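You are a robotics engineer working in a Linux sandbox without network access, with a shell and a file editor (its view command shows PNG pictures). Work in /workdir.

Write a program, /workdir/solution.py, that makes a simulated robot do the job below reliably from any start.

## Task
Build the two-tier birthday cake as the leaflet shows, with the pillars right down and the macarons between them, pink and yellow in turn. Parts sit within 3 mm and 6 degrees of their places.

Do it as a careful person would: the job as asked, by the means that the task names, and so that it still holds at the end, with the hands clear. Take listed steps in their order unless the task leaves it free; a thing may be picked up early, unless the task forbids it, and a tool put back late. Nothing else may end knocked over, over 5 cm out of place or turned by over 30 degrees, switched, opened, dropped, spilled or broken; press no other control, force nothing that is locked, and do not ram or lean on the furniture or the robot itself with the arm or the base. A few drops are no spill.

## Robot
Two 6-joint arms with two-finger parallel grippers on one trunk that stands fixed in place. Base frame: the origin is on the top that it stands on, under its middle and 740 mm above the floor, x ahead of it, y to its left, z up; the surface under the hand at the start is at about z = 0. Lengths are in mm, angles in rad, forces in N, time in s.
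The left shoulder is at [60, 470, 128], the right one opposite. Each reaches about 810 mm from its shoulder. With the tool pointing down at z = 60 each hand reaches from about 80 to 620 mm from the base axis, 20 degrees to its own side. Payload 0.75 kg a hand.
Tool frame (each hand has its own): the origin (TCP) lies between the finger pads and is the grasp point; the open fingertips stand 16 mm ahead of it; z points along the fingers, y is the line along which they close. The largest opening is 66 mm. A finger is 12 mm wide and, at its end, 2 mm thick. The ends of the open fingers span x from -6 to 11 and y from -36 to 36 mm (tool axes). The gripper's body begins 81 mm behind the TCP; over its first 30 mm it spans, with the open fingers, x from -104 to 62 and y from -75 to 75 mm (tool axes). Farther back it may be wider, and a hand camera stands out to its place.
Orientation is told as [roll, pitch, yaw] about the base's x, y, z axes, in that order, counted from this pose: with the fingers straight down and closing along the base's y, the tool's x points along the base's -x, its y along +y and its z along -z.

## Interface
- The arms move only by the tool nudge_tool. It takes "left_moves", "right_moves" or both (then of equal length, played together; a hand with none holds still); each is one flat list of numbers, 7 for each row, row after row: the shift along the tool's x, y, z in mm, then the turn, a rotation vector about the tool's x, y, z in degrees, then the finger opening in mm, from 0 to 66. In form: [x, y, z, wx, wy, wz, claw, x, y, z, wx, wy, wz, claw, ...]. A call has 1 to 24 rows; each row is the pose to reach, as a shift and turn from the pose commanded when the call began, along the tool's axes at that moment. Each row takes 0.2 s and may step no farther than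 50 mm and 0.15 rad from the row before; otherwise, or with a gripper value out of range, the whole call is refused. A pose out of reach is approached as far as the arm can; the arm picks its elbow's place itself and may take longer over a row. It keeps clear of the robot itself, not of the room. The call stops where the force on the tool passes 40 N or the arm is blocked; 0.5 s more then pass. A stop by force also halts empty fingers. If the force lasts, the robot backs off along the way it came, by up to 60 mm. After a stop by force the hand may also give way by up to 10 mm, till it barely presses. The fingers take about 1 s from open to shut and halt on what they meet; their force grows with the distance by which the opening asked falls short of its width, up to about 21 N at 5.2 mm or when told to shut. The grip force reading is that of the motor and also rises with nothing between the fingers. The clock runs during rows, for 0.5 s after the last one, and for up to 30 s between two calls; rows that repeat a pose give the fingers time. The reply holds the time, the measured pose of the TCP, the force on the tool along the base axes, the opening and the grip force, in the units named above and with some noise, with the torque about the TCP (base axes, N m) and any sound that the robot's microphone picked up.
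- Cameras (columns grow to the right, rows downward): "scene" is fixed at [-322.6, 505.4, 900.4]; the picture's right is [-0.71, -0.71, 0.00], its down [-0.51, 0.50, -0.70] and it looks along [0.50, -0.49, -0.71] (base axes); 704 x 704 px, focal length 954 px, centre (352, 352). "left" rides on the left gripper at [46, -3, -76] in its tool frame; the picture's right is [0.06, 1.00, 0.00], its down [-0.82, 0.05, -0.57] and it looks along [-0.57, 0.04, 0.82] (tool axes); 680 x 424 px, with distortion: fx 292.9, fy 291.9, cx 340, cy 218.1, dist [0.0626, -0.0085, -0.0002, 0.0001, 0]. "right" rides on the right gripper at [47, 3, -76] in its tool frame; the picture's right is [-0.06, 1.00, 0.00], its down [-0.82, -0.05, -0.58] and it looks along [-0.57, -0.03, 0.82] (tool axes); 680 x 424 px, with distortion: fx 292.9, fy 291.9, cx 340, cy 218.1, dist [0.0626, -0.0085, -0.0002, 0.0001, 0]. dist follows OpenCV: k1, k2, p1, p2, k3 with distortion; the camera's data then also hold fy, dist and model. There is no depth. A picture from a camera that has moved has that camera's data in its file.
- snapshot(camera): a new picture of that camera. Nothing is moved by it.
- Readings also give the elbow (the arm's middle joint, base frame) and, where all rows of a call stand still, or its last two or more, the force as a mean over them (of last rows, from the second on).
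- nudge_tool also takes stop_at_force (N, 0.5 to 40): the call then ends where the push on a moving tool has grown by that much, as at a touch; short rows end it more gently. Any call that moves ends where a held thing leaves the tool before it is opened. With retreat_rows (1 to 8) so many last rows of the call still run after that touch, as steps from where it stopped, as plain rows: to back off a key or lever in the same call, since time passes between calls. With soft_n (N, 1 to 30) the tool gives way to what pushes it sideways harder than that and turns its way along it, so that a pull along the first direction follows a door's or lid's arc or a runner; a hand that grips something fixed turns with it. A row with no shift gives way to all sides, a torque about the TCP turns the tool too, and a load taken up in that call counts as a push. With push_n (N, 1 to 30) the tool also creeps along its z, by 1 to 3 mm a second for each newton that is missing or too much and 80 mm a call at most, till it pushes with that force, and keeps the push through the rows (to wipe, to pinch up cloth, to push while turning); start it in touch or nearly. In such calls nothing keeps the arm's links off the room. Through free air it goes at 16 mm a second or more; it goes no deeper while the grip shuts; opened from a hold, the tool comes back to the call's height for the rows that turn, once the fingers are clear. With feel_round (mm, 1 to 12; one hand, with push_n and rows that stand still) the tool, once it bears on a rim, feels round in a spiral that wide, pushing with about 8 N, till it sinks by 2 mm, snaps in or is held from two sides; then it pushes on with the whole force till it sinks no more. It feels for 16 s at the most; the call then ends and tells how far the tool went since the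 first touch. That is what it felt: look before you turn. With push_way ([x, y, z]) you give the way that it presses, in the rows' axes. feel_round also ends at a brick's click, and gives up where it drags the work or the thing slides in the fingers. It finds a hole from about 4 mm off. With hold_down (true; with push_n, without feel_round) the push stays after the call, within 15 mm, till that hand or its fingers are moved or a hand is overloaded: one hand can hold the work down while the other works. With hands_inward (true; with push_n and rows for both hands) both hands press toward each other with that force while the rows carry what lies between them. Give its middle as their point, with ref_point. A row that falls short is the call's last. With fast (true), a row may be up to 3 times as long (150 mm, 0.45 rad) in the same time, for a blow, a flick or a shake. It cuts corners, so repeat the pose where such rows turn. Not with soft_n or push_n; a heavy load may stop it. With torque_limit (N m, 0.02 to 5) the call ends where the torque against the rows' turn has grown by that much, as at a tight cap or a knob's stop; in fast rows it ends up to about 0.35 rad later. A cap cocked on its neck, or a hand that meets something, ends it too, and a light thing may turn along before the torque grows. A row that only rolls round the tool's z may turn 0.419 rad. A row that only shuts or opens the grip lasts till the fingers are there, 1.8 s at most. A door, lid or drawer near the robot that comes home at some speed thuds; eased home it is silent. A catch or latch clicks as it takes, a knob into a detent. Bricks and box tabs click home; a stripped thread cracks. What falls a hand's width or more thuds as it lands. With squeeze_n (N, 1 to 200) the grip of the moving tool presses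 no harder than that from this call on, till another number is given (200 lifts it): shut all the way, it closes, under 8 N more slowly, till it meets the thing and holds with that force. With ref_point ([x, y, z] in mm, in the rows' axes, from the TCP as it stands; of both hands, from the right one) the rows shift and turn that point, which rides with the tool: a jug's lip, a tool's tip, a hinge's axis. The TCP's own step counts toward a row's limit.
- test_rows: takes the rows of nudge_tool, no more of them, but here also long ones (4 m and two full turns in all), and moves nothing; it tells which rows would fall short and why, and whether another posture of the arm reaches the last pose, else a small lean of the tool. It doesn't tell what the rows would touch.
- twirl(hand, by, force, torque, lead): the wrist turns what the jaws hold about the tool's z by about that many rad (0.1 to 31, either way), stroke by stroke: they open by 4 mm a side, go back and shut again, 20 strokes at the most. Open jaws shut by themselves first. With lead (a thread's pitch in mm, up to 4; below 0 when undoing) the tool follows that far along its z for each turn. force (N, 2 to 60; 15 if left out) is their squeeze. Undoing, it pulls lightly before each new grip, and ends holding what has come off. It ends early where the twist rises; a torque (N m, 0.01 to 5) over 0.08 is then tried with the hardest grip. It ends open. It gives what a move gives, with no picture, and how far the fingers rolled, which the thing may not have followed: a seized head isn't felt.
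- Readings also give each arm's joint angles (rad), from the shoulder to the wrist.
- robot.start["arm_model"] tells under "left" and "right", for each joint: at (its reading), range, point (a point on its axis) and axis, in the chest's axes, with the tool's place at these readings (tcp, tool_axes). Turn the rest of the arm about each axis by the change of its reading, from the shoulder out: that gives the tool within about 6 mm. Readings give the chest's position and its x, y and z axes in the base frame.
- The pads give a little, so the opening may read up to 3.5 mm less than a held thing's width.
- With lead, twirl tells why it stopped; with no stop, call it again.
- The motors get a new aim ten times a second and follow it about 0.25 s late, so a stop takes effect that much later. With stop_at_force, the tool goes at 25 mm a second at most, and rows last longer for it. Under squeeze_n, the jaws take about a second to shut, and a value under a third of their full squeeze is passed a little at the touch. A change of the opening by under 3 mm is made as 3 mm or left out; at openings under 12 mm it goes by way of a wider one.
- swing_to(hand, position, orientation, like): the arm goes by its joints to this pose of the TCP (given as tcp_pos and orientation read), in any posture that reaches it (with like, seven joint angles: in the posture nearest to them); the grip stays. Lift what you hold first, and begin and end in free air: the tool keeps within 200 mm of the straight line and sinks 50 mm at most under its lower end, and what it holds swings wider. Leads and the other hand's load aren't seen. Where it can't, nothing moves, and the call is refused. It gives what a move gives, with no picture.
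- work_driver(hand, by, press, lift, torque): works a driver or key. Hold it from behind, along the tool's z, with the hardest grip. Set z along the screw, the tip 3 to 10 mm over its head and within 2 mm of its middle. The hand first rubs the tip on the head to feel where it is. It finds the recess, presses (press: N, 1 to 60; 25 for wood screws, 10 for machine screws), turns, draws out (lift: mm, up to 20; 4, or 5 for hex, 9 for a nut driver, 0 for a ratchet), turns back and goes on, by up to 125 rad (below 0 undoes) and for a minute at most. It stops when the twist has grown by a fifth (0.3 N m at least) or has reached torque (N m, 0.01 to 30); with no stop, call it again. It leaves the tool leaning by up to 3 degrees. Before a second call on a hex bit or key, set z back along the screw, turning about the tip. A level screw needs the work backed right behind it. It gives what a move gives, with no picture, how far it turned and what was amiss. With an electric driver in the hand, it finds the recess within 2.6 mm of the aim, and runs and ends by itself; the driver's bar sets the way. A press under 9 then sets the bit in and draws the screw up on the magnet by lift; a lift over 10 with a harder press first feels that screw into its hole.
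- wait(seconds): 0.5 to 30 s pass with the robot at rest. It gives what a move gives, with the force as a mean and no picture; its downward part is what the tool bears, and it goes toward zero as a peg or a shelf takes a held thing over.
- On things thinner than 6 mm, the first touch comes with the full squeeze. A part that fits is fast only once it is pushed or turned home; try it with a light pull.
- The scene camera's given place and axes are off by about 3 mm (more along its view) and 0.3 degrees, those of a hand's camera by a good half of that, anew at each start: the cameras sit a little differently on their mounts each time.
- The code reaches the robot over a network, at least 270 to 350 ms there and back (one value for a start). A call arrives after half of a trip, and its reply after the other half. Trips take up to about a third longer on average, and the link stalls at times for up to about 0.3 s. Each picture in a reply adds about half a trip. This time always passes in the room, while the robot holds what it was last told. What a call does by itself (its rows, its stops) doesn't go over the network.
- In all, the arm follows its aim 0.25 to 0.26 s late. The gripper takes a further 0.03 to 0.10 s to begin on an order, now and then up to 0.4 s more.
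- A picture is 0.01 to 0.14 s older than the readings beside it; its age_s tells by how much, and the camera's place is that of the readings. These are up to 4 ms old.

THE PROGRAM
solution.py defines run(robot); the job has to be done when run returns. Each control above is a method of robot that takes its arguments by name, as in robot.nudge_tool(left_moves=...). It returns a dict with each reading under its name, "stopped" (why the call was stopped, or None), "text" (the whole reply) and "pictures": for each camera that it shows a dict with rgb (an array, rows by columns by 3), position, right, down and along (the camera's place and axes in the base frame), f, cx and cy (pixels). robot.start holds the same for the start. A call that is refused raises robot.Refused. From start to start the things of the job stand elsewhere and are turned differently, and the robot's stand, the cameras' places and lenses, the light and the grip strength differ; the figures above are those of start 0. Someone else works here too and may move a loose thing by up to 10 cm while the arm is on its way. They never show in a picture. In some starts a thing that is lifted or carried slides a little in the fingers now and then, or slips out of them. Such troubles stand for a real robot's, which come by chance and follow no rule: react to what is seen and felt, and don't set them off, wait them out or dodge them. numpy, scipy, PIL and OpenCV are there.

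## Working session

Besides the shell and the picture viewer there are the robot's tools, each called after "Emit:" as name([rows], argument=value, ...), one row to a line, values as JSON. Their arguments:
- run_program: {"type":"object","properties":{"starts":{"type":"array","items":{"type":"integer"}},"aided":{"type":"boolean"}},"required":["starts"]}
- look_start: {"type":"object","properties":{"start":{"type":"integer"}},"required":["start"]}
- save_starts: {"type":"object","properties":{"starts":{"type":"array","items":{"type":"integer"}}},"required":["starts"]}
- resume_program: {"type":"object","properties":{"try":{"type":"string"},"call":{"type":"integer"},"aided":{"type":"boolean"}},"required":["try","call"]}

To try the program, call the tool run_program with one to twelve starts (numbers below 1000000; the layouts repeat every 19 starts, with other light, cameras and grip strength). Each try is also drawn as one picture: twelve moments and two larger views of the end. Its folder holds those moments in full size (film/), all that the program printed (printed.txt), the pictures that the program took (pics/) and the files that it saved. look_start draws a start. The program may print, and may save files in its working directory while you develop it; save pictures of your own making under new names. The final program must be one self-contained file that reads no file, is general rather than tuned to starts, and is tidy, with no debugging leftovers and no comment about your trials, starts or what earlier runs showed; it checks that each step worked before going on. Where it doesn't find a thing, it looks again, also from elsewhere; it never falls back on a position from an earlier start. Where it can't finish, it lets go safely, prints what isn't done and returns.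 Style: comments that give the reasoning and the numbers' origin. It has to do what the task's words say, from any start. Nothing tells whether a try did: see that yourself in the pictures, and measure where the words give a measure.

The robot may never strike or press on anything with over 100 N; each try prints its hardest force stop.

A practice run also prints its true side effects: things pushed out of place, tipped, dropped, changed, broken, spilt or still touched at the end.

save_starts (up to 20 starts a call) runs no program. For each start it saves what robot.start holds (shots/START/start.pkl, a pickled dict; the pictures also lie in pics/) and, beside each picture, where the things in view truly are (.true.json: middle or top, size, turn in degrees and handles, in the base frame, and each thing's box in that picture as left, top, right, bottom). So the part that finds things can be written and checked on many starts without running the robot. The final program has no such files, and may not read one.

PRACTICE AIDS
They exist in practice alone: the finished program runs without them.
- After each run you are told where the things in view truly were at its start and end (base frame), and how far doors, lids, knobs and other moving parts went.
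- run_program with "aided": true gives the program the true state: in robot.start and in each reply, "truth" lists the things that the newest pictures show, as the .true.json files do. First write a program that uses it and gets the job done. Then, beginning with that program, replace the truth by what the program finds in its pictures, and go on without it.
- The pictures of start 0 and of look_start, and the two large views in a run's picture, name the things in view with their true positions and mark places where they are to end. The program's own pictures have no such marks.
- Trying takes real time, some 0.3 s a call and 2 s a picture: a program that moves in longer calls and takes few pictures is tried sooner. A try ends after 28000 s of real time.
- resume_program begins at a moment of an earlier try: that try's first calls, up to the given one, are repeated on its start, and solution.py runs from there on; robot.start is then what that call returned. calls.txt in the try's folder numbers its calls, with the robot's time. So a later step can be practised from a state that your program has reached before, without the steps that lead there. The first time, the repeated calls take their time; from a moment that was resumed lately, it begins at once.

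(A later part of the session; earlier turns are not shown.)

```bash
cd /workdir; cat src/50_moves* src/55_grips*
```

```text
# ------------------------------------------------------------------------------------------------
# Getting about and looking, among the things that are known
# ------------------------------------------------------------------------------------------------

TRAVEL_GAP = 22.0         # fast moves cut corners by up to a centimetre
SIGHT_PIXEL = (340, 125)  # a spot of a hand's picture that the open fingers leave a wide field around


class Trouble(Exception):
    """A step did not work out; the message says how."""


def aimed(arm, target, distance, yaw, lean, pixel=SIGHT_PIXEL):
    """The tool's pose from which its camera has the target at this distance and pixel."""
    axes = tool_axes(yaw, lean)
    ray = unit([(pixel[0] - 340) / 292, (pixel[1] - 218) / 292, 1])
    return pose(target - axes @ apply(arm.camera, ray * distance), axes)


def backed(tool, way):
    return tool @ pose([0, 0, -way])


def coarse(balls):
    """Fewer and larger balls that still hold a hand's fingers."""
    fine = balls[:, 3] < 2
    return np.vstack([balls[fine][::7] + [0, 0, 0, 5], balls[~fine]])


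class Scene(Body):
    """The arms among the things."""

    def __init__(self, robot):
        super().__init__(robot)
        self.things = [Thing(ROBOT, np.eye(4))]

    def room(self, without=(), balls=None):
        """What stands about; what a hand holds counts as part of that arm."""
        return Room([thing for thing in self.things if thing not in without and thing.holder not in self.arms], balls)

    def balls(self, arm, angles=None):
        load = moved(arm.held.local, thing_balls(arm.held.shape)) if arm.held else None
        return arm_balls(arm, arm.angles if angles is None else angles, max(arm.gap, arm.opening), load)

    def rest_posture(self, arm):
        """High on the arm's own side, out of the other's way."""
        side = np.sign(arm.shoulder[1])
        return arm.posture(pose([215, side * 350, 290], tool_axes(-side * 0.6, 0.15)))

    def way_out(self, arm, angles, room):
        """Postures along the straight line that leads best from a tight spot into the open."""
        tool, first = arm.truly(angles)[0], room.gap(self.balls(arm, angles))
        found = (first + 1, [angles])
        for direction in (UP, unit(UP - tool[:3, 2]), -tool[:3, 2]):
            way, gap = [angles], first
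            while min(first, 6) - 1.5 < gap < TRAVEL_GAP + 3 and len(way) < 10:
                goal = shifted(tool, direction * 15 * len(way))
                if arm.posture(goal) is None:
                    break
                way = way + [arm.solve(goal, way[-1])]
                gap = room.gap(self.balls(arm, way[-1]))
                found = best([found, (min(gap, TRAVEL_GAP + 3) - 0.1 * len(way), way)])
        return found[1]

    def route(self, arm, goal, room):
        """Legs that lead to the goal clear of the room: slowly out, across, and slowly in.

        The way across is straight in the joints, or has the shoulder raised.
        """
        leaving, arriving = self.way_out(arm, arm.angles, room), self.way_out(arm, goal, room)[::-1]
        start, end = leaving[-1], arriving[0]
        gaps = [room.gap(self.balls(arm, angles)) for angles in (start, end)]
        raises = sorted(itertools.product((0, 0.15, 0.3, 0.55), repeat=2), key=sum)
        for detour, (first, last) in itertools.product(([], [self.rest_posture(arm)]), raises):
            way = [start, start - np.eye(6)[1] * first, *detour, end - np.eye(6)[1] * last, end]
            postures = arm.paced(way, 16.0)
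            # Near both ends the way cannot be freer than the ends themselves are.
            steps = np.arange(len(postures))
            needs = np.minimum(TRAVEL_GAP, np.minimum(gaps[0] + steps, gaps[1] + steps[::-1])) - 2.5
            if all(room.gap(self.balls(arm, postures[k])) >= needs[k] for k in np.argsort(steps % 4, kind="stable")):
                return [leg for leg in ((leaving, 15.0), (way, 40.0), (arriving, 12.0)) if len(leg[0]) > 1]
        return None

    def travel(self, arm, goal, priority=True):
        """Takes an arm to a pose or a posture. With priority it sends the other to rest if that is in the way."""
        arm.bias = np.zeros(6)
        if goal.ndim == 2:
            tool, seed = goal, arm.posture(goal)
            goal = arm.solve(tool, self.rest_posture(arm) if seed is None else seed)
            if span(arm.truly(goal)[0], tool) > 3 or goal[4] < 0.15:
                raise Trouble(f"the {arm.side} arm does not reach there")
        other, there = self.other(arm), self.balls(arm, goal)
        for _ in range(2):
            room = self.room(balls=coarse(self.balls(other)))
            legs = self.route(arm, goal, room) if room.gap(there) > min(self.room().gap(there) - 1, 12) else None
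            if legs is not None or not priority:
                break
            self.rest(other, priority=False)
        if legs is None or arm.keeps_level:
            raise Trouble(f"the {arm.side} arm has no free way")
        if not self.follow(arm, legs) or length(arm.tool[:3, 3] - arm.truly(goal)[0][:3, 3]) > 25:
            self.anchor(arm)
            raise Trouble(f"the {arm.side} arm was held up on its way")

    def try_travel(self, arm, goal, priority=True):
        try:
            self.travel(arm, goal, priority)
        except Trouble as trouble:
            dbg('   (no travel)', trouble)
            return False
        return True

    def rest(self, arm, priority=True):
        if np.abs(arm.angles - self.rest_posture(arm)).max() > 0.1 and not arm.keeps_level:
            self.travel(arm, self.rest_posture(arm), priority)

    def post(self, arm, targets, liking, distances, busy=None):
        """Takes an arm to where it sees the targets, as well liked by `liking(line of sight)` as can be.

        `busy` is balls that the other arm will take up meanwhile. Returns whether there was a place.
        """
        targets = np.atleast_2d(targets)
        choices = []
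        for distance, yaw, lean in itertools.product(distances, np.radians(range(-180, 180, 15)), (0, 0.2, 0.4, 0.6, 0.8)):
            tool = aimed(arm, targets[0], distance, yaw, lean)
            angles = arm.posture(tool)
            if angles is not None:
                eye = apply(tool, arm.camera[:3, 3])
                effort = 0.15 * np.abs(angles - arm.angles).max() + 0.004 * distance + 0.2 * abs(angles[3])
                choices.append((effort - liking(unit(targets[0] - eye)), angles, eye))
        room = self.room(balls=None if busy is None else coarse(busy))

        def serves(angles, eye):
            if room.gap(self.balls(arm, angles)) < TRAVEL_GAP + 6 or not room.in_sight(eye, targets).all():
                return False
            return busy is None or (cdist(np.linspace(targets[0], eye, 30)[1:], busy[:, :3]) - busy[:, 3]).min() > 0

        posts = (angles for _, angles, eye in sorted(choices, key=lambda choice: choice[0]) if serves(angles, eye))
        return any(self.try_travel(arm, angles, busy is None) for angles in itertools.islice(posts, 0, 12, 3))

    def match(self, views, things, reaches, also=()):
        """Fits things to views, leaving out what is hidden, and the holes that have a rod in them."""
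        for thing in things:
            rods = [other.local[:2, 3] for other in self.things if other.holder is thing and other.local[2, 3] < 30]
            thing.pieces = [(kind, corners) for kind, corners in thing.shape.pieces
                            if kind != "sponge" or all(length(corners.mean(axis=0)[:2] - rod) > 6 for rod in rods)]
        return fit(views, things, reaches, also, Room(list(dict.fromkeys(self.things + things))))

    def measure(self, views, things, reaches=(12, 7, 4, 2)):
        """Fits things to views from where the arms are. These keep what the views tell about them."""
        tally = self.match(views, things, reaches)
        for view in views:
            view.arm.bias = view.error.value.copy()
        return tally


# ------------------------------------------------------------------------------------------------
# Choosing how to hold a part. A grip is the tool's pose in the part's frame.
# ------------------------------------------------------------------------------------------------

HOVER = 14.0          # a part stays this far over its seat's rim while its pose is measured
STAND_OFF = 45.0      # the fingers come in, and go out, along their own line for this way
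LOOK_OFF = 100.0      # from this far back they pass over anything that may have been put there
PLAY = 10.0           # how much wider than a part the fingers open next to other things
RIM_IN_HAND = np.array([PAD[0], 0, -2.4])      # 19 mm deep: the upper finger ends 4.6 mm from the cake
OFF_THE_PLATE = 26.0
ENOUGH_GAP = 10.0     # more clearance than this earns a grip nothing more


def pinch(point, axes):
    return pose(point - axes @ PAD, axes)


def rod_grips(shape):
    """Where the fingers meet nothing but the stretch of the rod that they hold."""
    room = Room([Thing(shape, pose(1000 * UP))])
    grips = [pinch(UP * height, tool_axes(np.radians(spin), np.radians(lean)))
             for height in shape.holds for spin in ((0, 90) if shape is STAR else (0,))
             for lean in (-60, -45, 0, 15, 30, 45, 58, 75, 90)]
    return [grip for grip in grips if room.gap(moved(shifted(grip, 1000 * UP), hand_balls(shape.width + 4))) > 1.2]


def lowest_finger(tool):
    return apply(tool, finger_corners(FINGER_ROOM[:1], 20, 1))[:, 2].min()


def macaron_grips():
    """The fingers' ends at the lower shell, 5 mm up, so that they stay off the cake."""
    grips = [pinch(UP * 12, tool_axes(0, np.radians(lean))) for lean in (-20, 0, 15, 30, 42)]
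    return [backed(grip, (5 - lowest_finger(grip)) / -grip[2, 2]) for grip in grips]


def plate_grips():
    """From the side, between two sockets: one finger under the plate, the other on its rim.

    The tier is soft. Pinching the upright rim would bear its weight on a lever of a few mm and crush
    it; this way the lever is the depth of the grip, and the fingers press with about 7 N.
    """
    grips = []
    for way, roll in itertools.product(np.radians((0, -15, 15)), (1, -1)):
        ahead = heading(way)
        axes = np.transpose([roll * np.cross(UP, ahead), roll * UP, ahead])
        grips.append(pose(UP * RIM_TOP / 2 - ahead * (PLATE_RADIUS - RIM / 2) - axes @ RIM_IN_HAND, axes))
    return grips


def lifting(level):
    """The tool's poses that take the plate off its ring, for the level pose that would hold it there.

    Held level, the hand's rail would be in the work top. So it starts dipped, and comes level as it
    rises; the rim rolls 2 mm deeper into the fingers meanwhile. The fingers shut 1.5 mm above the
    rim's middle, so that the lower one meets the plate first and the upper one cannot tip it.
    """
    rim, across = apply(level, RIM_IN_HAND), np.cross(UP, level[:3, 2])
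    tools = []
    for rise, dip in ((0, 20), (6, 17), (12, 13), (18, 9), (26, 5), (40, 0)):
        axes = turn(across * np.radians(dip)) @ level[:3, :3]
        tools.append(pose(rim + UP * (rise + 1.5) - axes @ (RIM_IN_HAND + [0, 0, 1.75]), axes))
    return tools


def level_way(start, goal):
    """Corners that lead up, across and down."""
    height = max(start[2, 3], goal[2, 3]) + 12
    return [shifted(tool, UP * (height - tool[2, 3])) for tool in (start, goal)] + [goal]


def grips_of(shape):
    return rod_grips(shape) if shape in RODS else plate_grips() if shape is TIER else macaron_grips()


def open_for(shape):
    """The opening with which the fingers come in."""
    return shape.width + (11.5 if shape is TIER else 18)


def spun(shape, frame):
    """The frames in which the part is the same as in this one."""
    return [frame @ pose(axes=about_z(spin)) for spin in np.radians(range(0, 360, shape.spin))]


def nearest(frames, frame):
    return max(frames, key=lambda other: np.trace(other[:3, :3].T @ frame[:3, :3]))


def is_lying(frame):
    return frame[2, 2] < 0.5


def firmness(shape, grip):
    """A part is steered best when it is held low, and seen by the hand's camera at a small lean."""
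    lean = np.arctan2(-grip[2, 0], -grip[2, 2])
    if shape in RODS:
        return -1.5 * abs(lean - 0.5) - 0.02 * (apply(grip, PAD)[2] - shape.spike)
    return -2 * abs(lean - 0.1)


def ease(arm, room, stations):
    """How well an arm fits at (tool pose, opening) stations: their least clearance, less its strain."""
    postures = []
    for tool, _ in stations:
        postures.append(arm.posture(tool))
        if postures[-1] is None or np.abs(postures[-1] - postures[-2:][0]).max() > 1.0:
            return -np.inf
    gap = ENOUGH_GAP
    for angles, (_, opening) in zip(postures, stations):
        gap = min(gap, room.gap(arm_balls(arm, angles, opening)))
        if gap < 1.0:
            return -np.inf
    # Small moves come out coarse near the straight wrist, and with the wrist rolled far round.
    first = postures[0]
    return gap - 6 * max(0.0, 0.7 - min(angles[4] for angles in postures)) - 0.5 * abs(first[3]) - 0.2 * abs(first[5])


def taking(thing, grip):
    """The tool's pose for a grip, drawn back where the fingers would go into what the part lies on."""
    tool, level = thing.frame() @ grip, CAKE_TOP * (getattr(thing.holder, "shape", None) is CAKE)
    return backed(tool, max(0.0, level + 0.5 - lowest_finger(tool)) / max(-tool[2, 2], 0.3))


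def raised(tool):
    """Fingers that are meant to come near to what a part lies on are judged higher up."""
    return shifted(tool, 7 * UP)


def best_pick(arm, room, thing, grip):
    """The ease and the tool's pose of the best way round to take a part with this grip."""
    shape, choices = thing.shape, []
    for frame in spun(shape, np.eye(4)):
        tool, wide = taking(thing, frame @ grip), open_for(shape)
        stations = [(backed(tool, STAND_OFF), wide), (backed(tool, LOOK_OFF), wide)]
        if is_lying(thing.frame()):
            if abs(tool[2, 1]) < 0.13 and tool[2, 2] < -0.6:
                choices.append((ease(arm, room, [(raised(tool), wide)] + stations) + 4 * tool[2, 2] ** 2 - 4, tool))
        else:
            stations = [(tool if shape.spike else raised(tool), wide), (shifted(tool, UP * (shape.spike + 20)), shape.width)] + stations
            choices.append((ease(arm, room, stations), tool))
    return best(choices)


def best_setting(arm, room, shape, seat, grip):
    """The ease and the part's pose of the best way round to set it down with this grip."""
    choices = []
    for frame in spun(shape, seat):
        tool, rise, wide = frame @ grip, shape.spike + HOVER, shape.width + PLAY
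        stations = [(tool if shape.spike else raised(tool), wide), (shifted(tool, UP * rise), shape.width + 2),
                    (backed(tool, STAND_OFF), wide), (shifted(tool, UP * (rise + 7) / 2), shape.width + 2)]
        choices.append((ease(arm, room, stations), frame))
    return best(choices)


def best_carrying(arm, room, frame, seat):
    """The ease and the grip with which an arm best takes the tier from this pose to its seat."""
    choices = []
    for grip in plate_grips():
        for start in spun(TIER, frame):
            lift, end = lifting(start @ grip), nearest(spun(TIER, seat), start) @ grip
            high, over, _ = level_way(lift[-1], shifted(end, UP * (TIER.spike + HOVER)))
            tools = [backed(lift[0], LOOK_OFF), lift[0], lift[-1], *(between(high, over, k / 4) for k in range(5)),
                     end, backed(end, OFF_THE_PLATE)]
            score = ease(arm, room, [(tool, open_for(TIER)) for tool in tools]) - 4 * abs(grip[1, 2])
            choices.append((score, inverse(frame) @ start @ grip))
    return best(choices)


def hands_apart(shape, giving, getting):
    """The least clearance between two hands that hold the same rod, each opening in its turn."""
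    gaps = []
    for giver, taker in ((shape.width, open_for(shape)), (shape.width + PLAY, shape.width)):
        gaps.append(apart(moved(giving, hand_balls(giver)), moved(getting, hand_balls(taker))))
    return min(gaps)


def best_meeting(giver, taker, room, shape, giving, getting):
    """Where in the air two arms can both hold a rod: the ease, and the poses of both tools."""
    found = NONE
    for grip in (frame @ getting for frame in spun(shape, np.eye(4))[::1 if shape is STAR else 3]):
        gap = hands_apart(shape, giving, grip) if giving[:3, 2] @ grip[:3, 2] < 0.35 else 0
        if gap < 3:
            continue
        # Both hands lean alike, each toward its own shoulder.
        across = unit(grip[:3, 2] - giving[:3, 2]) * np.sign(giver.shoulder[1])
        up = -unit(grip[:3, 2] + giving[:3, 2] - 1e-3 * UP)
        level = pose(apply(giving, PAD), squared_up(np.transpose([np.cross(across, up), across, up])))
        for x, z, tip in itertools.product((170, 230, 290), (230, 290, 350), (-0.6, 0, 0.6)):
            frame = pose([x, 0, z], turn([0, tip, 0])) @ inverse(level)
            first, second = frame @ giving, frame @ grip
            score = min(gap, 8) - 8 - z / 200 + ease(giver, room, [(first, 30), (backed(first, STAND_OFF), 30)])
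            if score > found[0]:
                score += ease(taker, room, [(second, 30), (backed(second, LOOK_OFF), 30)]) - ENOUGH_GAP
                score += min(room.gap(moved(frame, thing_balls(shape))) - 35, 0)
                found = best([found, (score, (first, second))])
    return found
```

```bash
cd /workdir; cat src/60_find*; cat dev/full.py dev/h.py
```

```text
# ------------------------------------------------------------------------------------------------
# Finding things. The pictures are cast onto levels above the work top: a thing shows where its
# colour, from all sides, fills its footprint and not the surroundings. Its outline then confirms it.
# ------------------------------------------------------------------------------------------------

CELL = 3.0
CELLS = np.stack(np.meshgrid(np.arange(-90, 780, CELL), np.arange(-660, 661, CELL), [0.0], indexing="ij"), -1)[:, :, 0]
SURROUND = 12.0


def chart(views, kind, height):
    """How much each cell of a level looks like a kind of thing, on average over the views that show it."""
    total, count = 0, 0
    for view in views:
        pixels = view.project(CELLS + UP * height)
        seen = view.shows(pixels)
        total, count = total + seen * likeness(kind, view.sample(pixels)), count + seen
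    return (total / np.maximum(count, 1.5)).astype(np.float32)


def stencil(bodies):
    """Weights around the origin: together one on the bodies' footprint, and minus one around it."""
    middle = int((max(np.abs(corners[:, :2]).max() for corners in bodies) + 2 * SURROUND) / CELL)
    inside = np.zeros((2 * middle + 1,) * 2, np.uint8)
    for corners in bodies:
        cv2.fillConvexPoly(inside, cv2.convexHull(np.int32((corners[:, 1::-1] / CELL + middle) * 16)), 1, shift=4)
    away = cv2.distanceTransform(1 - inside, cv2.DIST_L2, 3) * CELL
    around = (away > CELL) & (away <= CELL + SURROUND)
    return np.float32(inside / inside.sum() - around / around.sum())


def candidates(views, pieces, spin, near=None):
    """The poses on the work top in which these pieces show best, the best first.

    The pieces are the same again after `spin` degrees; `near` is a place and how far from it to look.
    """
    groups = {}
    for kind, corners in pieces:
        groups.setdefault(kind, []).append(corners)
    charts = {kind: chart(views, kind, np.vstack(bodies)[:, 2].mean()) for kind, bodies in groups.items()}
    yaws = np.radians(np.arange(-spin / 2, spin / 2, 7.5))
    scores = np.array([sum(cv2.filter2D(charts[kind], -1, stencil([corners @ about_z(yaw).T for corners in bodies]),
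                                        borderType=cv2.BORDER_REPLICATE) for kind, bodies in groups.items()) for yaw in yaws])
    score, poses = scores.max(axis=0) / len(groups), []
    if near:
        score[np.linalg.norm((CELLS - near[0])[..., :2], axis=2) > near[1]] = 0
    top = score.max()
    while len(poses) < 6 and score.max() > max(0.05, 0.4 * top):
        cell = np.unravel_index(score.argmax(), score.shape)
        poses.append(pose(CELLS[cell], about_z(yaws[scores[:, cell[0], cell[1]].argmax()])))
        dbg('   cand', CELLS[cell][:2], round(float(np.degrees(bearing(poses[-1][:3, 0])))), '%.2f' % score[cell])
        score[np.linalg.norm(CELLS - CELLS[cell], axis=2) < 20] = 0
    return poses


# A hand's outlooks on its own side: x, y, yaw (degrees) and lean. They are above anything that may
# stand on the work top, and each spot of it lies in at least three of the ten pictures.
OUTLOOKS = ((100, 250, 0, 0.0), (300, 220, -15, 0.05), (330, 150, -165, 0.05), (250, 230, -90, 0.1), (260, 460, -90, 0.1))
OUTLOOK_HEIGHT = 315.0
# Of a thing's outline some 80 % is found where it truly is, and under a third where it is not.
BORNE_OUT, SURELY = 0.42, 0.72
NOWHERE = pose([5000, 0, 0])


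def on_top(thing, shift, spin=0.0):
    """Doubts where a thing stands, but not how high or how upright."""
    return thing.doubt([shift, shift, 0, 0, 0, spin])


def resting(shape):
    """The pose in which a loose thing rests on a level, over the origin."""
    if shape in RODS:
        tip, end = shape.lying
        return pose([-shape.long / 2, 0, tip], turn([0, np.pi / 2 + (tip - end) / shape.long, 0]) @ about_z(np.pi / 2))
    return pose(UP * RISER_TOP * (shape is TIER))


class Finder(Scene):
    """Keeps the stock of things. Those that are known to be somewhere are in `things` too."""

    def __init__(self, robot):
        super().__init__(robot)
        self.cake, self.tier, self.riser = (Thing(shape, NOWHERE) for shape in (CAKE, TIER, RISER))
        self.stock = [self.cake, Thing(LEAFLET, NOWHERE), self.tier]
        for shape in BLOCKS:
            block = Thing(shape, NOWHERE)
            self.stock += [block] + [Thing(shape.rod, NOWHERE @ pose([slot, 0, ROD_FOOT]), block) for slot in shape.slots]
        self.stock += [Thing(shape, NOWHERE) for shape in (STAR, *MACARONS.values(), *MACARONS.values())]
        self.surveys = 0

    def riders(self, base):
        return [thing for thing in self.stock if thing.holder is base]

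    def survey(self):
        """Pictures of the whole work top; each survey takes them from somewhat other places."""
        views = []
        shift, twist = 30 * heading(2.4 * self.surveys) * min(self.surveys, 1), 15 * np.sin(2.0 * self.surveys)
        self.surveys += 1
        for arm in self.arms:
            side = np.sign(arm.shoulder[1])
            for x, y, yaw, lean in OUTLOOKS:
                axes = tool_axes(side * np.radians(yaw + twist), lean)
                if self.try_travel(arm, pose(shift + [x, side * y, OUTLOOK_HEIGHT], axes)):
                    views.append(self.look(arm))
            self.rest(arm)
        return views

    def test(self, views, thing, shift, reaches):
        """Fits a thing and what rides on it, each view being doubted anew. Returns how well they agree."""
        group = [thing] + [rider for rider in self.riders(thing) if rider in self.things or thing not in self.things]
        for view in views:
            view.error = Unknown(np.zeros(6), 1.5 * VIEW_SPREAD)
        on_top(thing, shift, 0.01 * shift * (thing.shape.spin > 15 or is_lying(thing.frame())))
        tally = self.match(views, group, reaches)
        # What is known and hidden is taken to be still there.
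        scores = [agreement(tally, member, BORNE_OUT * (member in self.things)) for member in group]
        dbg('      test', thing.shape.name, thing.place, '%.0f' % np.degrees(bearing(thing.frame()[:3, 0])), np.round(scores, 2))
        return (scores[0] + np.mean(scores)) / 2

    def sightings(self, views, thing):
        """Where a thing may be: on the work top, or a small part on the large cake. Poses and holders."""
        shape, rest = thing.shape, resting(thing.shape)
        marks = shape.marks + [(rod.pieces[0][0], apply(rod.local, rod.pieces[0][1]))
                               for rod in self.riders(thing) if shape in BLOCKS]
        places = [(None, rest, shape.whereabouts)]
        if shape in RODS or shape in MACARONS.values():
            places.append((self.cake, shifted(rest, UP * CAKE_TOP), (self.cake.place, 96)))
        for base, rest, near in places:
            others = [other for other in self.things if other is not base and thing not in other.holders]
            pieces = [(kind, apply(rest, corners)) for kind, corners in marks]
            for frame in candidates([view.without(others) for view in views], pieces, 360 if shape in RODS else shape.spin, near):
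                yield frame @ rest, base

    def take_stock(self, views):
        """Checks that each thing is where it was, and seeks it if that is in doubt."""
        for thing in self.stock:
            if thing.holder is not None and thing.holder not in self.things:
                continue        # it is in a hand, or will be found with its holder
            found, before = NONE, thing.frame()
            if thing in self.things or thing.holder:
                # A part that was put somewhere is far more likely there than anywhere else.
                score = self.test(views, thing, 3, (8, 4, 2)) + 0.25 * (thing.holder is not None)
                found = (score, (thing.frame(), thing.holder))
            self.things = [other for other in self.things if other is not thing]
            squash = thing.error.value[6]
            for frame, base in self.sightings(views, thing) if found[0] < SURELY else ():
                thing.put(frame, base)
                score = self.test(views, thing, 8, (16, 8, 4, 2))
                # Of the turns that look alike, it keeps the one nearest to what it had.
                found = best([found, (score, (nearest(spun(thing.shape, thing.frame()), before), base))])
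                if found[0] >= SURELY:
                    break
            if found[0] > BORNE_OUT:
                thing.put(*found[1], squash)
                self.things.append(thing)
            else:
                dbg('   LOST', thing.shape.name, found[0])
                thing.put(NOWHERE)
        if self.tier in self.things and self.tier.holder is None:
            self.riser.put(shifted(self.tier.frame(), -UP * RISER_TOP))
            self.things = list(dict.fromkeys(self.things + [self.riser]))

    def learn_fingers(self, view):
        """The fingers' ends are in each picture; they tell how the camera sits against them."""
        arm, view = view.arm, view.without([])
        view.blocked[:] = 0
        ends = Shape("fingers", [("black", finger_corners(FINGER, view.gap, side)) for side in (-1, 1)], [])
        fingers = Thing(ends, arm.tool, arm).doubt([0.3, 0.05, 0.3, 0, 0, 0], arm.tool[:3, :3])
        fit([view], [fingers], (10, 6, 3, 2), [arm.calibration])

    def balance(self, arm, views):
        """Most of what a survey sees in front of the robot is the grey work top."""
        cells = CELLS[50:190:4, 90:350:4]
        colours = [view.sample(view.project(cells), np.float32(view.raw))[view.shows(view.project(cells))] for view in views]
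        arm.gain = 128 / np.median(np.vstack(colours), axis=0)
        for view in views:
            view.balance(arm.gain)

    def circle(self, target, slants, distances):
        """Views of a point by both arms, at these (swing, tilt) from each shoulder's way to it and from above."""
        views = []
        for arm, (swing, tilt) in itertools.product(self.arms, slants):
            wanted = heading(bearing(target - arm.shoulder) + swing) * np.sin(tilt) - UP * np.cos(tilt)
            if self.post(arm, target, lambda sight: 12 * sight @ wanted, distances):
                views.append(self.look(arm))
        return views

    def get_bearings(self):
        """Finds the things, and with them how far the arms truly are from their readings.

        At first the pictures are off by centimetres, and only the large blue cake cannot be mistaken.
        """
        views = self.survey()
        for arm in self.arms:
            own = [view for view in views if view.arm is arm]
            if not own:
                raise Trouble(f"the {arm.side} hand cannot look around")
            arm.calibration = Unknown(USUAL_CALIBRATION, CALIBRATION_SPREAD)
            self.balance(arm, own)
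            self.learn_fingers(own[0])
        calibrations = [arm.calibration for arm in self.arms]
        beliefs = [calibration.cov for calibration in calibrations]
        glaze = Shape("glaze", CAKE.pieces[:1], [])
        blue = [on_top(Thing(glaze, frame), 20) for frame in candidates(views, glaze.pieces, 7)[:1]]
        if not blue or agreement(fit(views, blue, (36, 24, 14, 8, 5, 3), calibrations), *blue) < BORNE_OUT:
            raise Trouble("the large cake is not to be seen")
        self.take_stock(views)
        if self.cake not in self.things:
            raise Trouble("the large cake is not to be seen")
        slants = (0, 0.8), (-1.2, 0.6), (1.2, 0.6), (0, 0.3), (0.6, 0.5), (-0.6, 1.0)
        views += self.circle(self.cake.place + UP * (CAKE_TOP + 5), slants, (230, 280))
        for view in views:
            view.error = Unknown(np.zeros(6), VIEW_SPREAD)
        for calibration, cov in zip(calibrations, beliefs):
            calibration.cov = cov
        things = [thing for thing in self.things if thing.pieces and thing.shape is not LEAFLET]
        for thing in things:
            on_top(thing, *((0.5,) if thing.holder else (10, 0.1 * (thing.shape.spin > 15))))
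        tally = self.match(views, things, (16, 10, 6, 4, 2), calibrations)
        dbg('bearings', [(thing.shape.name[:9], '%.2f' % agreement(tally, thing)) for thing in things])
        self.take_stock(views)
def run(robot):
    R=Spy(robot); S=Builder(R)
    try: S.build(); S.leave()
    except Exception: dbg(traceback.format_exc()); print(traceback.format_exc()[-500:])
    dbg('END call',R.n,'t',R.t,keep(S))
# ---- dev harness ----
import pickle, time, traceback
np.set_printoptions(suppress=True,linewidth=220,precision=2)
def dbg(*a):
    with open('dbg.txt','a') as f: print(*a,file=f)
class Spy:
    """wraps robot: keeps all replies and truth"""
    def __init__(s,r): s.r=r; s.start=r.start; s.Refused=r.Refused; s.truth={}; s.log=[]; s.t=0; s.note(r.start); s.n=0
    def note(s,o):
        names={t['name'] for t in o.get('truth',[])}
        for n in names: s.truth[n]=[t for t in o['truth'] if t['name']==n]
        s.t=o.get('time_s',s.t)
    def near(s,thing):
        nm={'pillar':'white cake pillar','candle':'red candle','star':'gold star topper','top tier':'small white cake'}.get(thing.shape.name,thing.shape.name)
        T=s.truth.get(nm)
        if not T: return ''
        c=apply(thing.frame(),[0,0,getattr(thing.shape,'long',38 if nm[0]=='s' else 21)/2]); t=min(T,key=lambda t:length(np.array(t['centre'])-c))
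        return 'TRUE %s tilt %s yaw %s est-true %s'%(t['centre'],t['tilt'],t['yaw'],np.round(c-t['centre'],1))
    def __getattr__(s,n):
        f=getattr(s.r,n)
        def g(**k):
            o=f(**k); s.note(o); s.n+=1; s.last=o; return o
        return g
def eye(arm,target,dist,yaw,lean,pixel=(340,130)):
    ax=tool_axes(yaw,lean); cam=arm.camera
    ray=cam[:3,:3]@unit([(pixel[0]-340)/292,(pixel[1]-218)/292,1])
    return pose(np.array(target)-ax@(cam[:3,3]+ray*dist),ax)
def rep(B,arm,goal,tag):
    T=arm.tool
    dbg('%-10s %s t%.1f miss'%(tag,arm.side[0],B.robot.t),T[:3,3]-goal[:3,3],np.degrees(turn_of(T[:3,:3]@goal[:3,:3].T)),'dq',(arm.angles-arm.solve(goal,arm.angles))*1e3,'q',arm.angles,'F',arm.force,'gap',arm.gap)
def table_gain(view):
    px=view.raw[:130].reshape(-1,3).astype(float)
    return px
def dump(obj,name):
    class P(pickle.Pickler):
        def persistent_id(s,o):
            if isinstance(o,type) and globals().get(o.__name__) is o and o.__module__==Unknown.__module__: return o.__name__
            if isinstance(o,Spy): return 'None'
            if isinstance(o,Shape) and SHAPES.get(o.name) is o: return 'shape:'+o.name
            if type(o).__name__=='Robot': return 'None'
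    with open(name,'wb') as f: P(f).dump(obj)
def load(name):
    class U(pickle.Unpickler):
        def persistent_load(s,n): return SHAPES[n[6:]] if n.startswith("shape:") else globals().get(n)
    with open(name,'rb') as f: return U(f).load()

SHAPES={s.name:s for s in [*globals().values(),*MACARONS.values()] if isinstance(s,Shape)}
LOG=[]
_fit=fit
_measure=Scene.measure
def _logged(S,views,things,*a,**k):
    ta=_measure(S,views,things,*a,**k)
    try:
        ims=[]; room=Room(list(dict.fromkeys(S.things+things)))
        for v in views if SAVE_FITS else []:
            im=np.clip(v.rgb,0,255).astype(np.uint8)[...,::-1].copy(); im=cv2.resize(im,None,fx=1.5,fy=1.5,interpolation=cv2.INTER_CUBIC)
            for t in things:
                fr=t.drawn(views); pts,nr,num=outline(v,t.pieces,fr)
                if len(pts): ok=room.in_sight(v.camera[:3,3],apply(fr,pts),t); pts,nr,num=pts[ok],nr[ok],num[ok]
                if not len(pts): continue
                px=v.project(apply(fr,pts)); e,g=seek_edges(v,px,nr,np.array([t.pieces[n][0] for n in num]),2)
                for p,q,ok in zip(px,e,g): cv2.circle(im,tuple(int(u) for u in np.round((p+.5)*1.5-.5)),1,(0,255,0) if ok and np.linalg.norm(p-q)<1.3 else (0,0,255),-1)
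            cs,_=cv2.findContours(cv2.resize(v.blocked,im.shape[1::-1],interpolation=cv2.INTER_NEAREST),cv2.RETR_LIST,cv2.CHAIN_APPROX_SIMPLE); cv2.drawContours(im,cs,-1,(255,255,0),1)
            ims.append(im)
        if ims:
            LOG.append(0); cv2.imwrite('fit%03d.jpg'%len(LOG),np.hstack(ims),[1,80]); dbg('      fit%03d'%len(LOG),' '.join('%s %.2f'%(t.shape.name,agreement(ta,t)) for t in things))
    except Exception: dbg(traceback.format_exc())
    return ta
Scene.measure=_logged
SAVE_FITS=True
T0=time.time()
def keep(S):
    dump(S,'st%03d.pkl'%S.robot.n); return 'real %.0f cpu %.0f'%(time.time()-T0,time.process_time())
```

```bash
cd /workdir; cat src/70_skills*
```

```text
# ------------------------------------------------------------------------------------------------
# Handling
# ------------------------------------------------------------------------------------------------

IN_HAND = np.r_[2.5, 0.6, 2.5, 0.02, 0.06, 0.02]       # in the tool's axes: the pads centre a thing in y
WIDE_VIEW = (290, 340, 400)      # from this far a camera has all of a cake in its picture
NEAR_VIEW = (150, 190, 240, 300)
# N of squeeze. Cake and macarons dent from 7 N on, and the limit is passed by a newton or two.
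SQUEEZES = {TIER: 5.0, **dict.fromkeys(MACARONS.values(), 4.0), **dict.fromkeys(RODS, 200.0)}
LEAST_GAP = 0.35        # of a held part's width; pads and soft parts give, and the opening is read at the tips
CARRIED_SQUASH = 0.19   # the tier is this much lower while it hangs in the fingers, and springs back
MOST_DROOP = 10.0       # degrees; to make up for more, the hand would have to reach into the macarons


def in_hand(thing, scale=1.0):
    """Doubts how a thing sits in the fingers: it slides on the pads and turns about them."""
    extra = np.r_[0, 0, 0, 0.05, 0, 0] if thing.shape is TIER else np.r_[0, 0, 0, 0.04, 0, 0.04] * (thing.shape is STAR)
    return thing.doubt(IN_HAND * scale + extra, thing.holder.tool[:3, :3], apply(inverse(thing.local), PAD))


def mismatch(thing, frame, seat):
    """How far a part's pose is from its seat: its middle sideways and upward in mm, and its turn in degrees."""
    offset, middle = inverse(seat) @ frame, UP * thing.shape.long / 2
    shift = apply(offset, middle) - middle
    twist = wrap(np.degrees(bearing(offset[:3, 0])), thing.shape.spin) if thing.shape.spin > 15 else 0
    return length(shift[:2]), shift[2], np.hypot(np.degrees(np.arccos(min(offset[2, 2], 1))), twist)


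def seat_on(base, seat):
    """A seat's pose in the base frame; it sinks with its base's squash."""
    return shifted(base.frame() @ seat, -UP * base.error.value[6] * (TIER_TOP - 8))


class Handler(Finder):
    """Takes parts and sets them down, looking at each step."""

    lift = None       # the tool's poses with which the tier was last lifted

    def choose_pick(self, things, seat):
        """The part, the arm and the tool's pose that serve best to fill a seat."""
        shape = things[0].shape
        grips = sorted(grips_of(shape), key=lambda grip: -firmness(shape, grip))
        room, rooms = self.room(things), {thing: self.room([thing]) for thing in things}
        settings, found = [], NONE
        near, far = sorted(self.arms, key=lambda arm: length(arm.shoulder - things[0].place))
        for (arm, detour), grip in itertools.product(((near, 0), (far, 2)), grips):
            merit = firmness(shape, grip) - detour
            if found[0] < ENOUGH_GAP - 1.5 + merit:
                setting = best_setting(arm, room, shape, seat, grip)[0]
                settings.append((setting + merit, arm, grip))
                for thing in things if setting + merit > found[0] else ():
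                    picking, tool = best_pick(arm, rooms[thing], thing, grip)
                    found = best([found, (min(setting, picking) + merit, (thing, arm, tool))])
        if found[0] < -2 and shape in RODS:
            # No hand can both take and set it, so one has to pass it to the other.
            for setting, taker, getting in sorted(settings, key=lambda choice: -choice[0])[:5]:
                giver = self.other(taker)
                for giving, thing in itertools.product(grips, things):
                    if setting - 4 > found[0] and abs((apply(giving, PAD) - apply(getting, PAD))[2]) > 13:
                        picking, tool = best_pick(giver, rooms[thing], thing, giving)
                        if picking - 4 > found[0]:
                            meeting = best_meeting(giver, taker, room, shape, giving, getting)[0]
                            found = best([found, (min(setting, picking, meeting) - 4, (thing, giver, tool))])
        if found is NONE:
            raise Trouble(f"neither hand can bring a {shape.name} to its place")
        dbg('   choice %.1f' % found[0])
        return found[1]

    def watch(self, arm, tools, targets, distances):
        """Posts the other hand's camera where it sees the targets from across this hand's own view.

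        This hand will go through these poses meanwhile. Returns the arms whose cameras see the work.
        """
        helper, targets = self.other(arm), np.atleast_2d(targets)
        postures = [angles for angles in map(arm.posture, tools) if angles is not None]
        busy = np.vstack([self.balls(arm)] + [arm_balls(arm, angles, 40) for angles in postures])
        own = heading(bearing(targets[0] - apply(tools[-1], arm.camera[:3, 3])))
        helper.opening = WIDE_OPEN
        if self.post(helper, targets, lambda sight: 2 * abs(np.cross(sight, own)[2]) - 2 * abs(sight[2] + 0.6), distances, busy):
            return [arm, helper]
        dbg('   NO HELPER')
        self.rest(helper, priority=False)
        return [arm]

    # Taking and letting go

    def close_in(self, arm, thing, grip, ways, eyes):
        """Brings the open fingers around a part, with a look at it from each of these ways back."""
        for way in ways:
            self.move(arm, backed(taking(thing, grip), way))
            on_top(thing, 3.0, 0.03 * (thing.shape is TIER or is_lying(thing.frame())))
            if agreement(self.measure([self.look(eye) for eye in eyes], [thing]), thing) < BORNE_OUT:
                self.move(arm, backed(arm.tool, max(STAND_OFF - way, 1)))
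                raise Trouble(f"the {thing.shape.name} is not where it was")
        tool = taking(thing, grip)
        self.move(arm, tool, step=8.0)
        self.settle(arm, tool, PAD, sideways=1.2, upright=1.5, tries=2)
        dbg('   around', apply(tool, PAD) - apply(arm.tool, PAD), self.robot.near(thing))

    def holds(self, arm, shape):
        return LEAST_GAP * shape.width < arm.read_gap < shape.width + 4

    def shut_on(self, arm, thing):
        self.grip(arm, 0, squeeze_n=SQUEEZES[thing.shape])
        if not self.holds(arm, thing.shape):
            dbg('   shut at', arm.read_gap)
            self.grip(arm, open_for(thing.shape))
            self.move(arm, backed(arm.tool, STAND_OFF), step=12.0)
            raise Trouble(f"the fingers did not get the {thing.shape.name}")
        thing.put(thing.frame(), arm)
        arm.held = thing

    def let_go(self, arm, holder=None):
        """Opens the fingers and draws them back; the part stays with its new holder."""
        thing, arm.held = arm.held, None
        if thing.holder is arm:
            thing.put(thing.frame(), holder)
        self.grip(arm, thing.shape.width + PLAY)
        self.move(arm, backed(arm.tool, OFF_THE_PLATE if thing.shape is TIER else STAND_OFF), step=12.0)

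    def gauge(self, arm, eyes, others=()):
        """Measures how a part sits in the fingers, along with other things that are in view.

        Where it does not sit as it did, it is sought further down and swung round the pads.
        """
        thing, views = arm.held, [self.look(eye) for eye in eyes]
        if not self.holds(arm, thing.shape):
            raise Trouble(f"the {thing.shape.name} has slipped out")
        was, squash, errors = thing.local, thing.error.value[6], [view.error for view in views]
        hinge, down = np.eye(3)[0 if thing.shape is TIER else 1], -arm.tool[2, :3] * [1, 0, 1]
        found, wide = NONE, (26, 14, 7, 4, 2)
        for reaches, slide, swing in [((8, 4, 2), 0, 0), *itertools.product([wide], (0, 10), (0, -0.2, 0.2, -0.45, 0.45))]:
            for view, error in zip(views, errors):
                view.error = copy.deepcopy(error)
            thing.put(arm.tool @ pose(PAD + slide * down, turn(hinge * swing)) @ pose(-PAD) @ was, arm, squash)
            score = agreement(self.match(views, [in_hand(thing, 1 + (reaches is wide))], reaches), thing)
            found = best([found, (score - 0.02 * (reaches is wide) - 0.1 * abs(swing) - 0.003 * slide, thing.local)])
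            if found[0] > 0.6 and reaches is wide:
                break
        for view, error in zip(views, errors):
            view.error = error
        thing.put(arm.tool @ (found[1] if found[0] > 0.3 else was), arm, squash)
        tally = self.measure(views, [in_hand(thing), *others])
        dbg('      slip', apply(inverse(was) @ thing.local, apply(inverse(was), PAD)) - apply(inverse(was), PAD), np.degrees(turn_of(inverse(was) @ thing.local)), 'gap', arm.read_gap, 'tries', slide, swing)
        if agreement(tally, thing) < 0.3:
            raise Trouble(f"the {thing.shape.name} is not to be seen in the fingers")
        return tally

    def pick(self, arm, thing, tool):
        shape, grip = thing.shape, inverse(thing.frame()) @ tool
        other = self.other(arm)
        if apart(moved(tool, hand_balls(40)), self.balls(other)) < 60:
            self.rest(other)
        arm.opening = open_for(shape)
        self.travel(arm, backed(tool, LOOK_OFF))
        self.close_in(arm, thing, grip, (LOOK_OFF, STAND_OFF, 14.0), [arm])
        rise = 25 if is_lying(thing.frame()) else shape.spike + 20
        self.shut_on(arm, thing)
        if not self.move(arm, shifted(arm.tool, UP * rise), step=10.0):
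            raise Trouble(f"the {shape.name} did not come up")
        self.gauge(arm, [arm])

    def pick_tier(self, seat):
        tier = self.tier
        room = self.room([tier])
        choices = [(best_carrying(arm, room, tier.frame(), seat), arm) for arm in self.arms]
        (score, grip), arm = max(choices, key=lambda choice: choice[0][0] - 0.005 * length(choice[1].shoulder - tier.place))
        if grip is None:
            raise Trouble("neither hand can bring the top tier to its place")
        dbg('PICK tier', arm.side, score, np.degrees(bearing((tier.frame() @ grip)[:3, 2])), grip[2, 1], 'call', self.robot.n, self.robot.t)
        lift = lifting(tier.frame() @ grip)
        arm.opening = open_for(TIER)
        self.travel(arm, backed(lift[0], 70))
        eyes = self.watch(arm, [lift[0], lift[-1]], tier.place + UP * 52, WIDE_VIEW)
        self.close_in(arm, tier, inverse(tier.frame()) @ lift[0], (70, 30), eyes)
        self.lift = lift = lifting(tier.frame() @ grip)
        self.shut_on(arm, tier)
        # The grip tightens only slowly as the weight comes on it, so the lift is slow and has a pause.
        # The rolling rim can be mistaken for a slip, which stops a call; the gauge below tells.
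        for stages in (lift[1:3], lift[3:]):
            for _ in range(3):
                if self.move(arm, *[tool for tool in stages if tool[2, 3] > arm.tool[2, 3] or tool is stages[-1]], step=3.0):
                    break
            self.take(self.robot.wait(seconds=1.5))
        tier.put(arm.tool @ inverse(grip), arm, CARRIED_SQUASH)
        self.gauge(arm, eyes)
        droop = np.degrees(np.arccos(min(tier.frame()[2, 2], 1)))
        dbg('   held droop %.1f squash %.3f' % (droop, tier.error.value[6]), self.robot.near(tier))
        if droop > MOST_DROOP:
            self.put_back(arm)
            raise Trouble("the top tier hung too far down")
        return arm

    def put_back(self, arm):
        """Undoes the tier's lift. The fingers open half way down, for rolling back would wring the plate."""
        stand = shifted(self.riser.frame(), UP * RISER_TOP)
        lift = [shifted(tool, (stand - self.lift[-1] @ self.tier.local)[:3, 3] * [1, 1, 0]) for tool in self.lift]
        self.move(arm, *level_way(arm.tool, lift[-1]), step=10.0)
        self.move(arm, *lift[-2:1:-1], step=4.0)
        arm.held = None
        self.tier.put(stand)
        self.grip(arm, 21)
        self.move(arm, *lift[1::-1], step=4.0)
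        self.grip(arm, open_for(TIER))
        self.move(arm, backed(arm.tool, 70), step=8.0)

    def hand_over(self, giver, seat):
        thing, taker = giver.held, self.other(giver)
        shape, room, found = thing.shape, self.room(), NONE
        settings = [(best_setting(taker, room, shape, seat, grip)[0] + firmness(shape, grip), grip) for grip in grips_of(shape)]
        for setting, grip in sorted(settings, key=lambda choice: -choice[0]):
            if setting > found[0] and shape in RODS:
                meeting, tools = best_meeting(giver, taker, room, shape, inverse(thing.local), grip)
                found = best([found, (min(setting, meeting), tools)])
        if found is NONE:
            self.lay_aside(giver)
            raise Trouble(f"the {shape.name} cannot be set down as it is held")
        giving, getting = found[1]
        grip = inverse(giving @ thing.local) @ getting
        dbg('HAND OVER %.1f' % found[0], giving[:3, 3], apply(grip, PAD), 'lean %.0f' % np.degrees(np.arctan2(length(grip[:2, 2]), -grip[2, 2])), 'call', self.robot.n)
        self.travel(giver, giving)
        self.gauge(giver, [giver])
        taker.opening = open_for(shape)
        self.travel(taker, backed(thing.frame() @ grip, LOOK_OFF), priority=False)
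        for way in (LOOK_OFF, STAND_OFF, 16.0):
            self.move(taker, backed(thing.frame() @ grip, way))
            self.gauge(giver, self.arms)
        self.close_in(taker, thing, grip, (), ())
        self.shut_on(taker, thing)
        self.let_go(giver)
        self.gauge(taker, self.arms)
        self.rest(giver, priority=False)
        return taker

    # Setting down

    def lay_aside(self, arm):
        """Lowers a part onto a free spot of the work top, so that it does not fall when let go."""
        if arm.keeps_level:
            return self.put_back(arm)
        thing, side = arm.held, np.sign(arm.shoulder[1])
        room, found, balls = self.room(), NONE, thing_balls(thing.shape)
        for x, y, spin in itertools.product(range(120, 481, 40), range(80, 441, 40), range(-180, 180, 45)):
            tool = pose([x, side * y, 0], about_z(np.radians(spin)) @ arm.tool[:3, :3])
            lowest = moved(tool, np.vstack([moved(thing.local, balls), hand_balls(thing.shape.width + PLAY)]))
            tool = shifted(tool, UP * (1 - (lowest[:, 2] - lowest[:, 3]).min()))
            around = room.distances(apply(tool @ thing.local, balls[:, :3])).min()
            if min(around, 110) > found[0]:
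                fits = ease(arm, room, [(raised(tool), 40), (shifted(tool, 50 * UP), 40), (backed(tool, STAND_OFF), 40)])
                found = best([found, (min(around, 110) + fits - ENOUGH_GAP, tool)])
        if found is NONE:
            raise Trouble(f"there is no place to lay the {thing.shape.name} aside")
        self.travel(arm, shifted(found[1], 50 * UP))
        self.move(arm, found[1], step=5.0)
        self.let_go(arm)

    def set_down(self, arm, base, seat):
        """Puts the held part into its seat, which is a pose in the frame of the base."""
        thing = arm.held
        shape = thing.shape
        if shape is TIER:
            frame = nearest(spun(shape, seat_on(base, seat)), thing.frame())
        else:
            frame = best_setting(arm, self.room(), shape, seat_on(base, seat), inverse(thing.local))[1]
        seat = seat @ inverse(seat_on(base, seat)) @ frame

        def tool_at(rise):
            return shifted(seat_on(base, seat), UP * rise) @ inverse(thing.local)

        def miss():
            marks = [rod.doubt([0.7, 0.7, 0.3, 0.01, 0.01, 0]) for rod in self.riders(base) if rod.shape in RODS]
            tally = self.gauge(arm, eyes, [on_top(base, 2.0, 0.01), *marks])
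            if agreement(tally, base) < BORNE_OUT:
                raise Trouble(f"the {base.shape.name} is not where it was")
            dbg('   miss', np.round(mismatch(thing, thing.frame(), seat_on(base, seat)), 2), 'agree %.2f %.2f' % (agreement(tally, thing), agreement(tally, base)), self.robot.near(thing))
            return mismatch(thing, thing.frame(), seat_on(base, seat))

        if shape is TIER:
            self.rest(self.other(arm), priority=False)
            if not self.move(arm, *level_way(arm.tool, tool_at(shape.spike + HOVER)), step=10.0):
                raise Trouble(f"the {arm.side} arm was held up on its way")
        else:
            self.travel(arm, tool_at(shape.spike + HOVER))
        rim = apply(frame, UP * shape.spike)
        if shape in RODS:
            targets = [rim + UP * 5, rim + UP * (HOVER + 5)]
        else:
            targets = rim + np.vstack([[0, 0, 0], ring(18, 0, 6)]) + UP * (0 if shape is TIER else 25)
        eyes = self.watch(arm, [tool_at(shape.spike + HOVER), tool_at(0)], targets, WIDE_VIEW if shape is TIER else NEAR_VIEW)
        miss()
        # Each small move ends a little differently, so what is not good enough is tried again.
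        for attempt in range(8):
            over = tool_at(shape.spike + 3.5)
            self.move(arm, over, step=6.0)
            self.settle(arm, over, thing.local[:3, 3], tries=3)
            angle = miss()[2]
            tip = length((thing.place - seat_on(base, seat)[:3, 3])[:2])
            if tip < 0.9 + 0.15 * attempt and angle < 2.0 + 0.2 * attempt and self.lower(arm, tool_at):
                sideways, rise, _ = miss()
                if rise > (2.0 if shape is TIER else 0.8):
                    self.move(arm, tool_at(-1.0), step=3.0)
                    sideways, rise, _ = miss()
                if rise < 2.5 and (shape.spike or sideways < 1.2 + 0.15 * attempt):
                    break
        else:
            raise Trouble(f"the {shape.name} could not be aimed at its place")
        self.let_go(arm, base)
        thing.put(nearest(spun(shape, seat_on(base, seat)), base.frame()), base, 0.02 * (shape is TIER))
        self.check_seats([self.look(eye) for eye in eyes], base, [thing])

    def lower(self, arm, tool_at):
        """Goes down in stages. The arm is soft, so it lags where the part is held up; then it goes back."""
        spike = arm.held.shape.spike
        rises = np.linspace(spike - 5, 2, int(spike / 20) + 2)[:-1] if spike else []
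        for rise in (*rises, 0.5 if arm.keeps_level else -0.5):
            before = arm.force
            free = self.move(arm, tool_at(rise), step=4.0)
            dbg('   lowered %.1f' % rise, arm.tool[:3, 3] - tool_at(rise)[:3, 3], arm.force - before)
            if not free or arm.tool[2, 3] - tool_at(rise)[2, 3] > (3.5 if rise > 1 else 6.0):
                self.move(arm, tool_at(spike + 6), step=5.0)
                return False
        return True

    def check_seats(self, views, base, things):
        """Measures how parts sit in their base. One that is not there is no longer known."""
        for thing in things:
            thing.doubt([2, 2, 2, 0.04, 0.04, 0.06 * (thing.shape.spin > 15)], pivot=UP * thing.shape.spike)
        tally = self.measure(views, [on_top(base, 1.5, 0.01), *things])
        for thing in things:
            dbg('   seated', thing.shape.name, thing.local[:3, 3], np.degrees(turn_of(thing.local)), 'squash %.3f' % thing.error.value[6], 'agree %.2f %.2f' % (agreement(tally, thing), agreement(tally, base)), self.robot.near(thing))
            if agreement(tally, thing, BORNE_OUT) < 0.3:
                raise Trouble(f"a {thing.shape.name} is not where it was put")
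```

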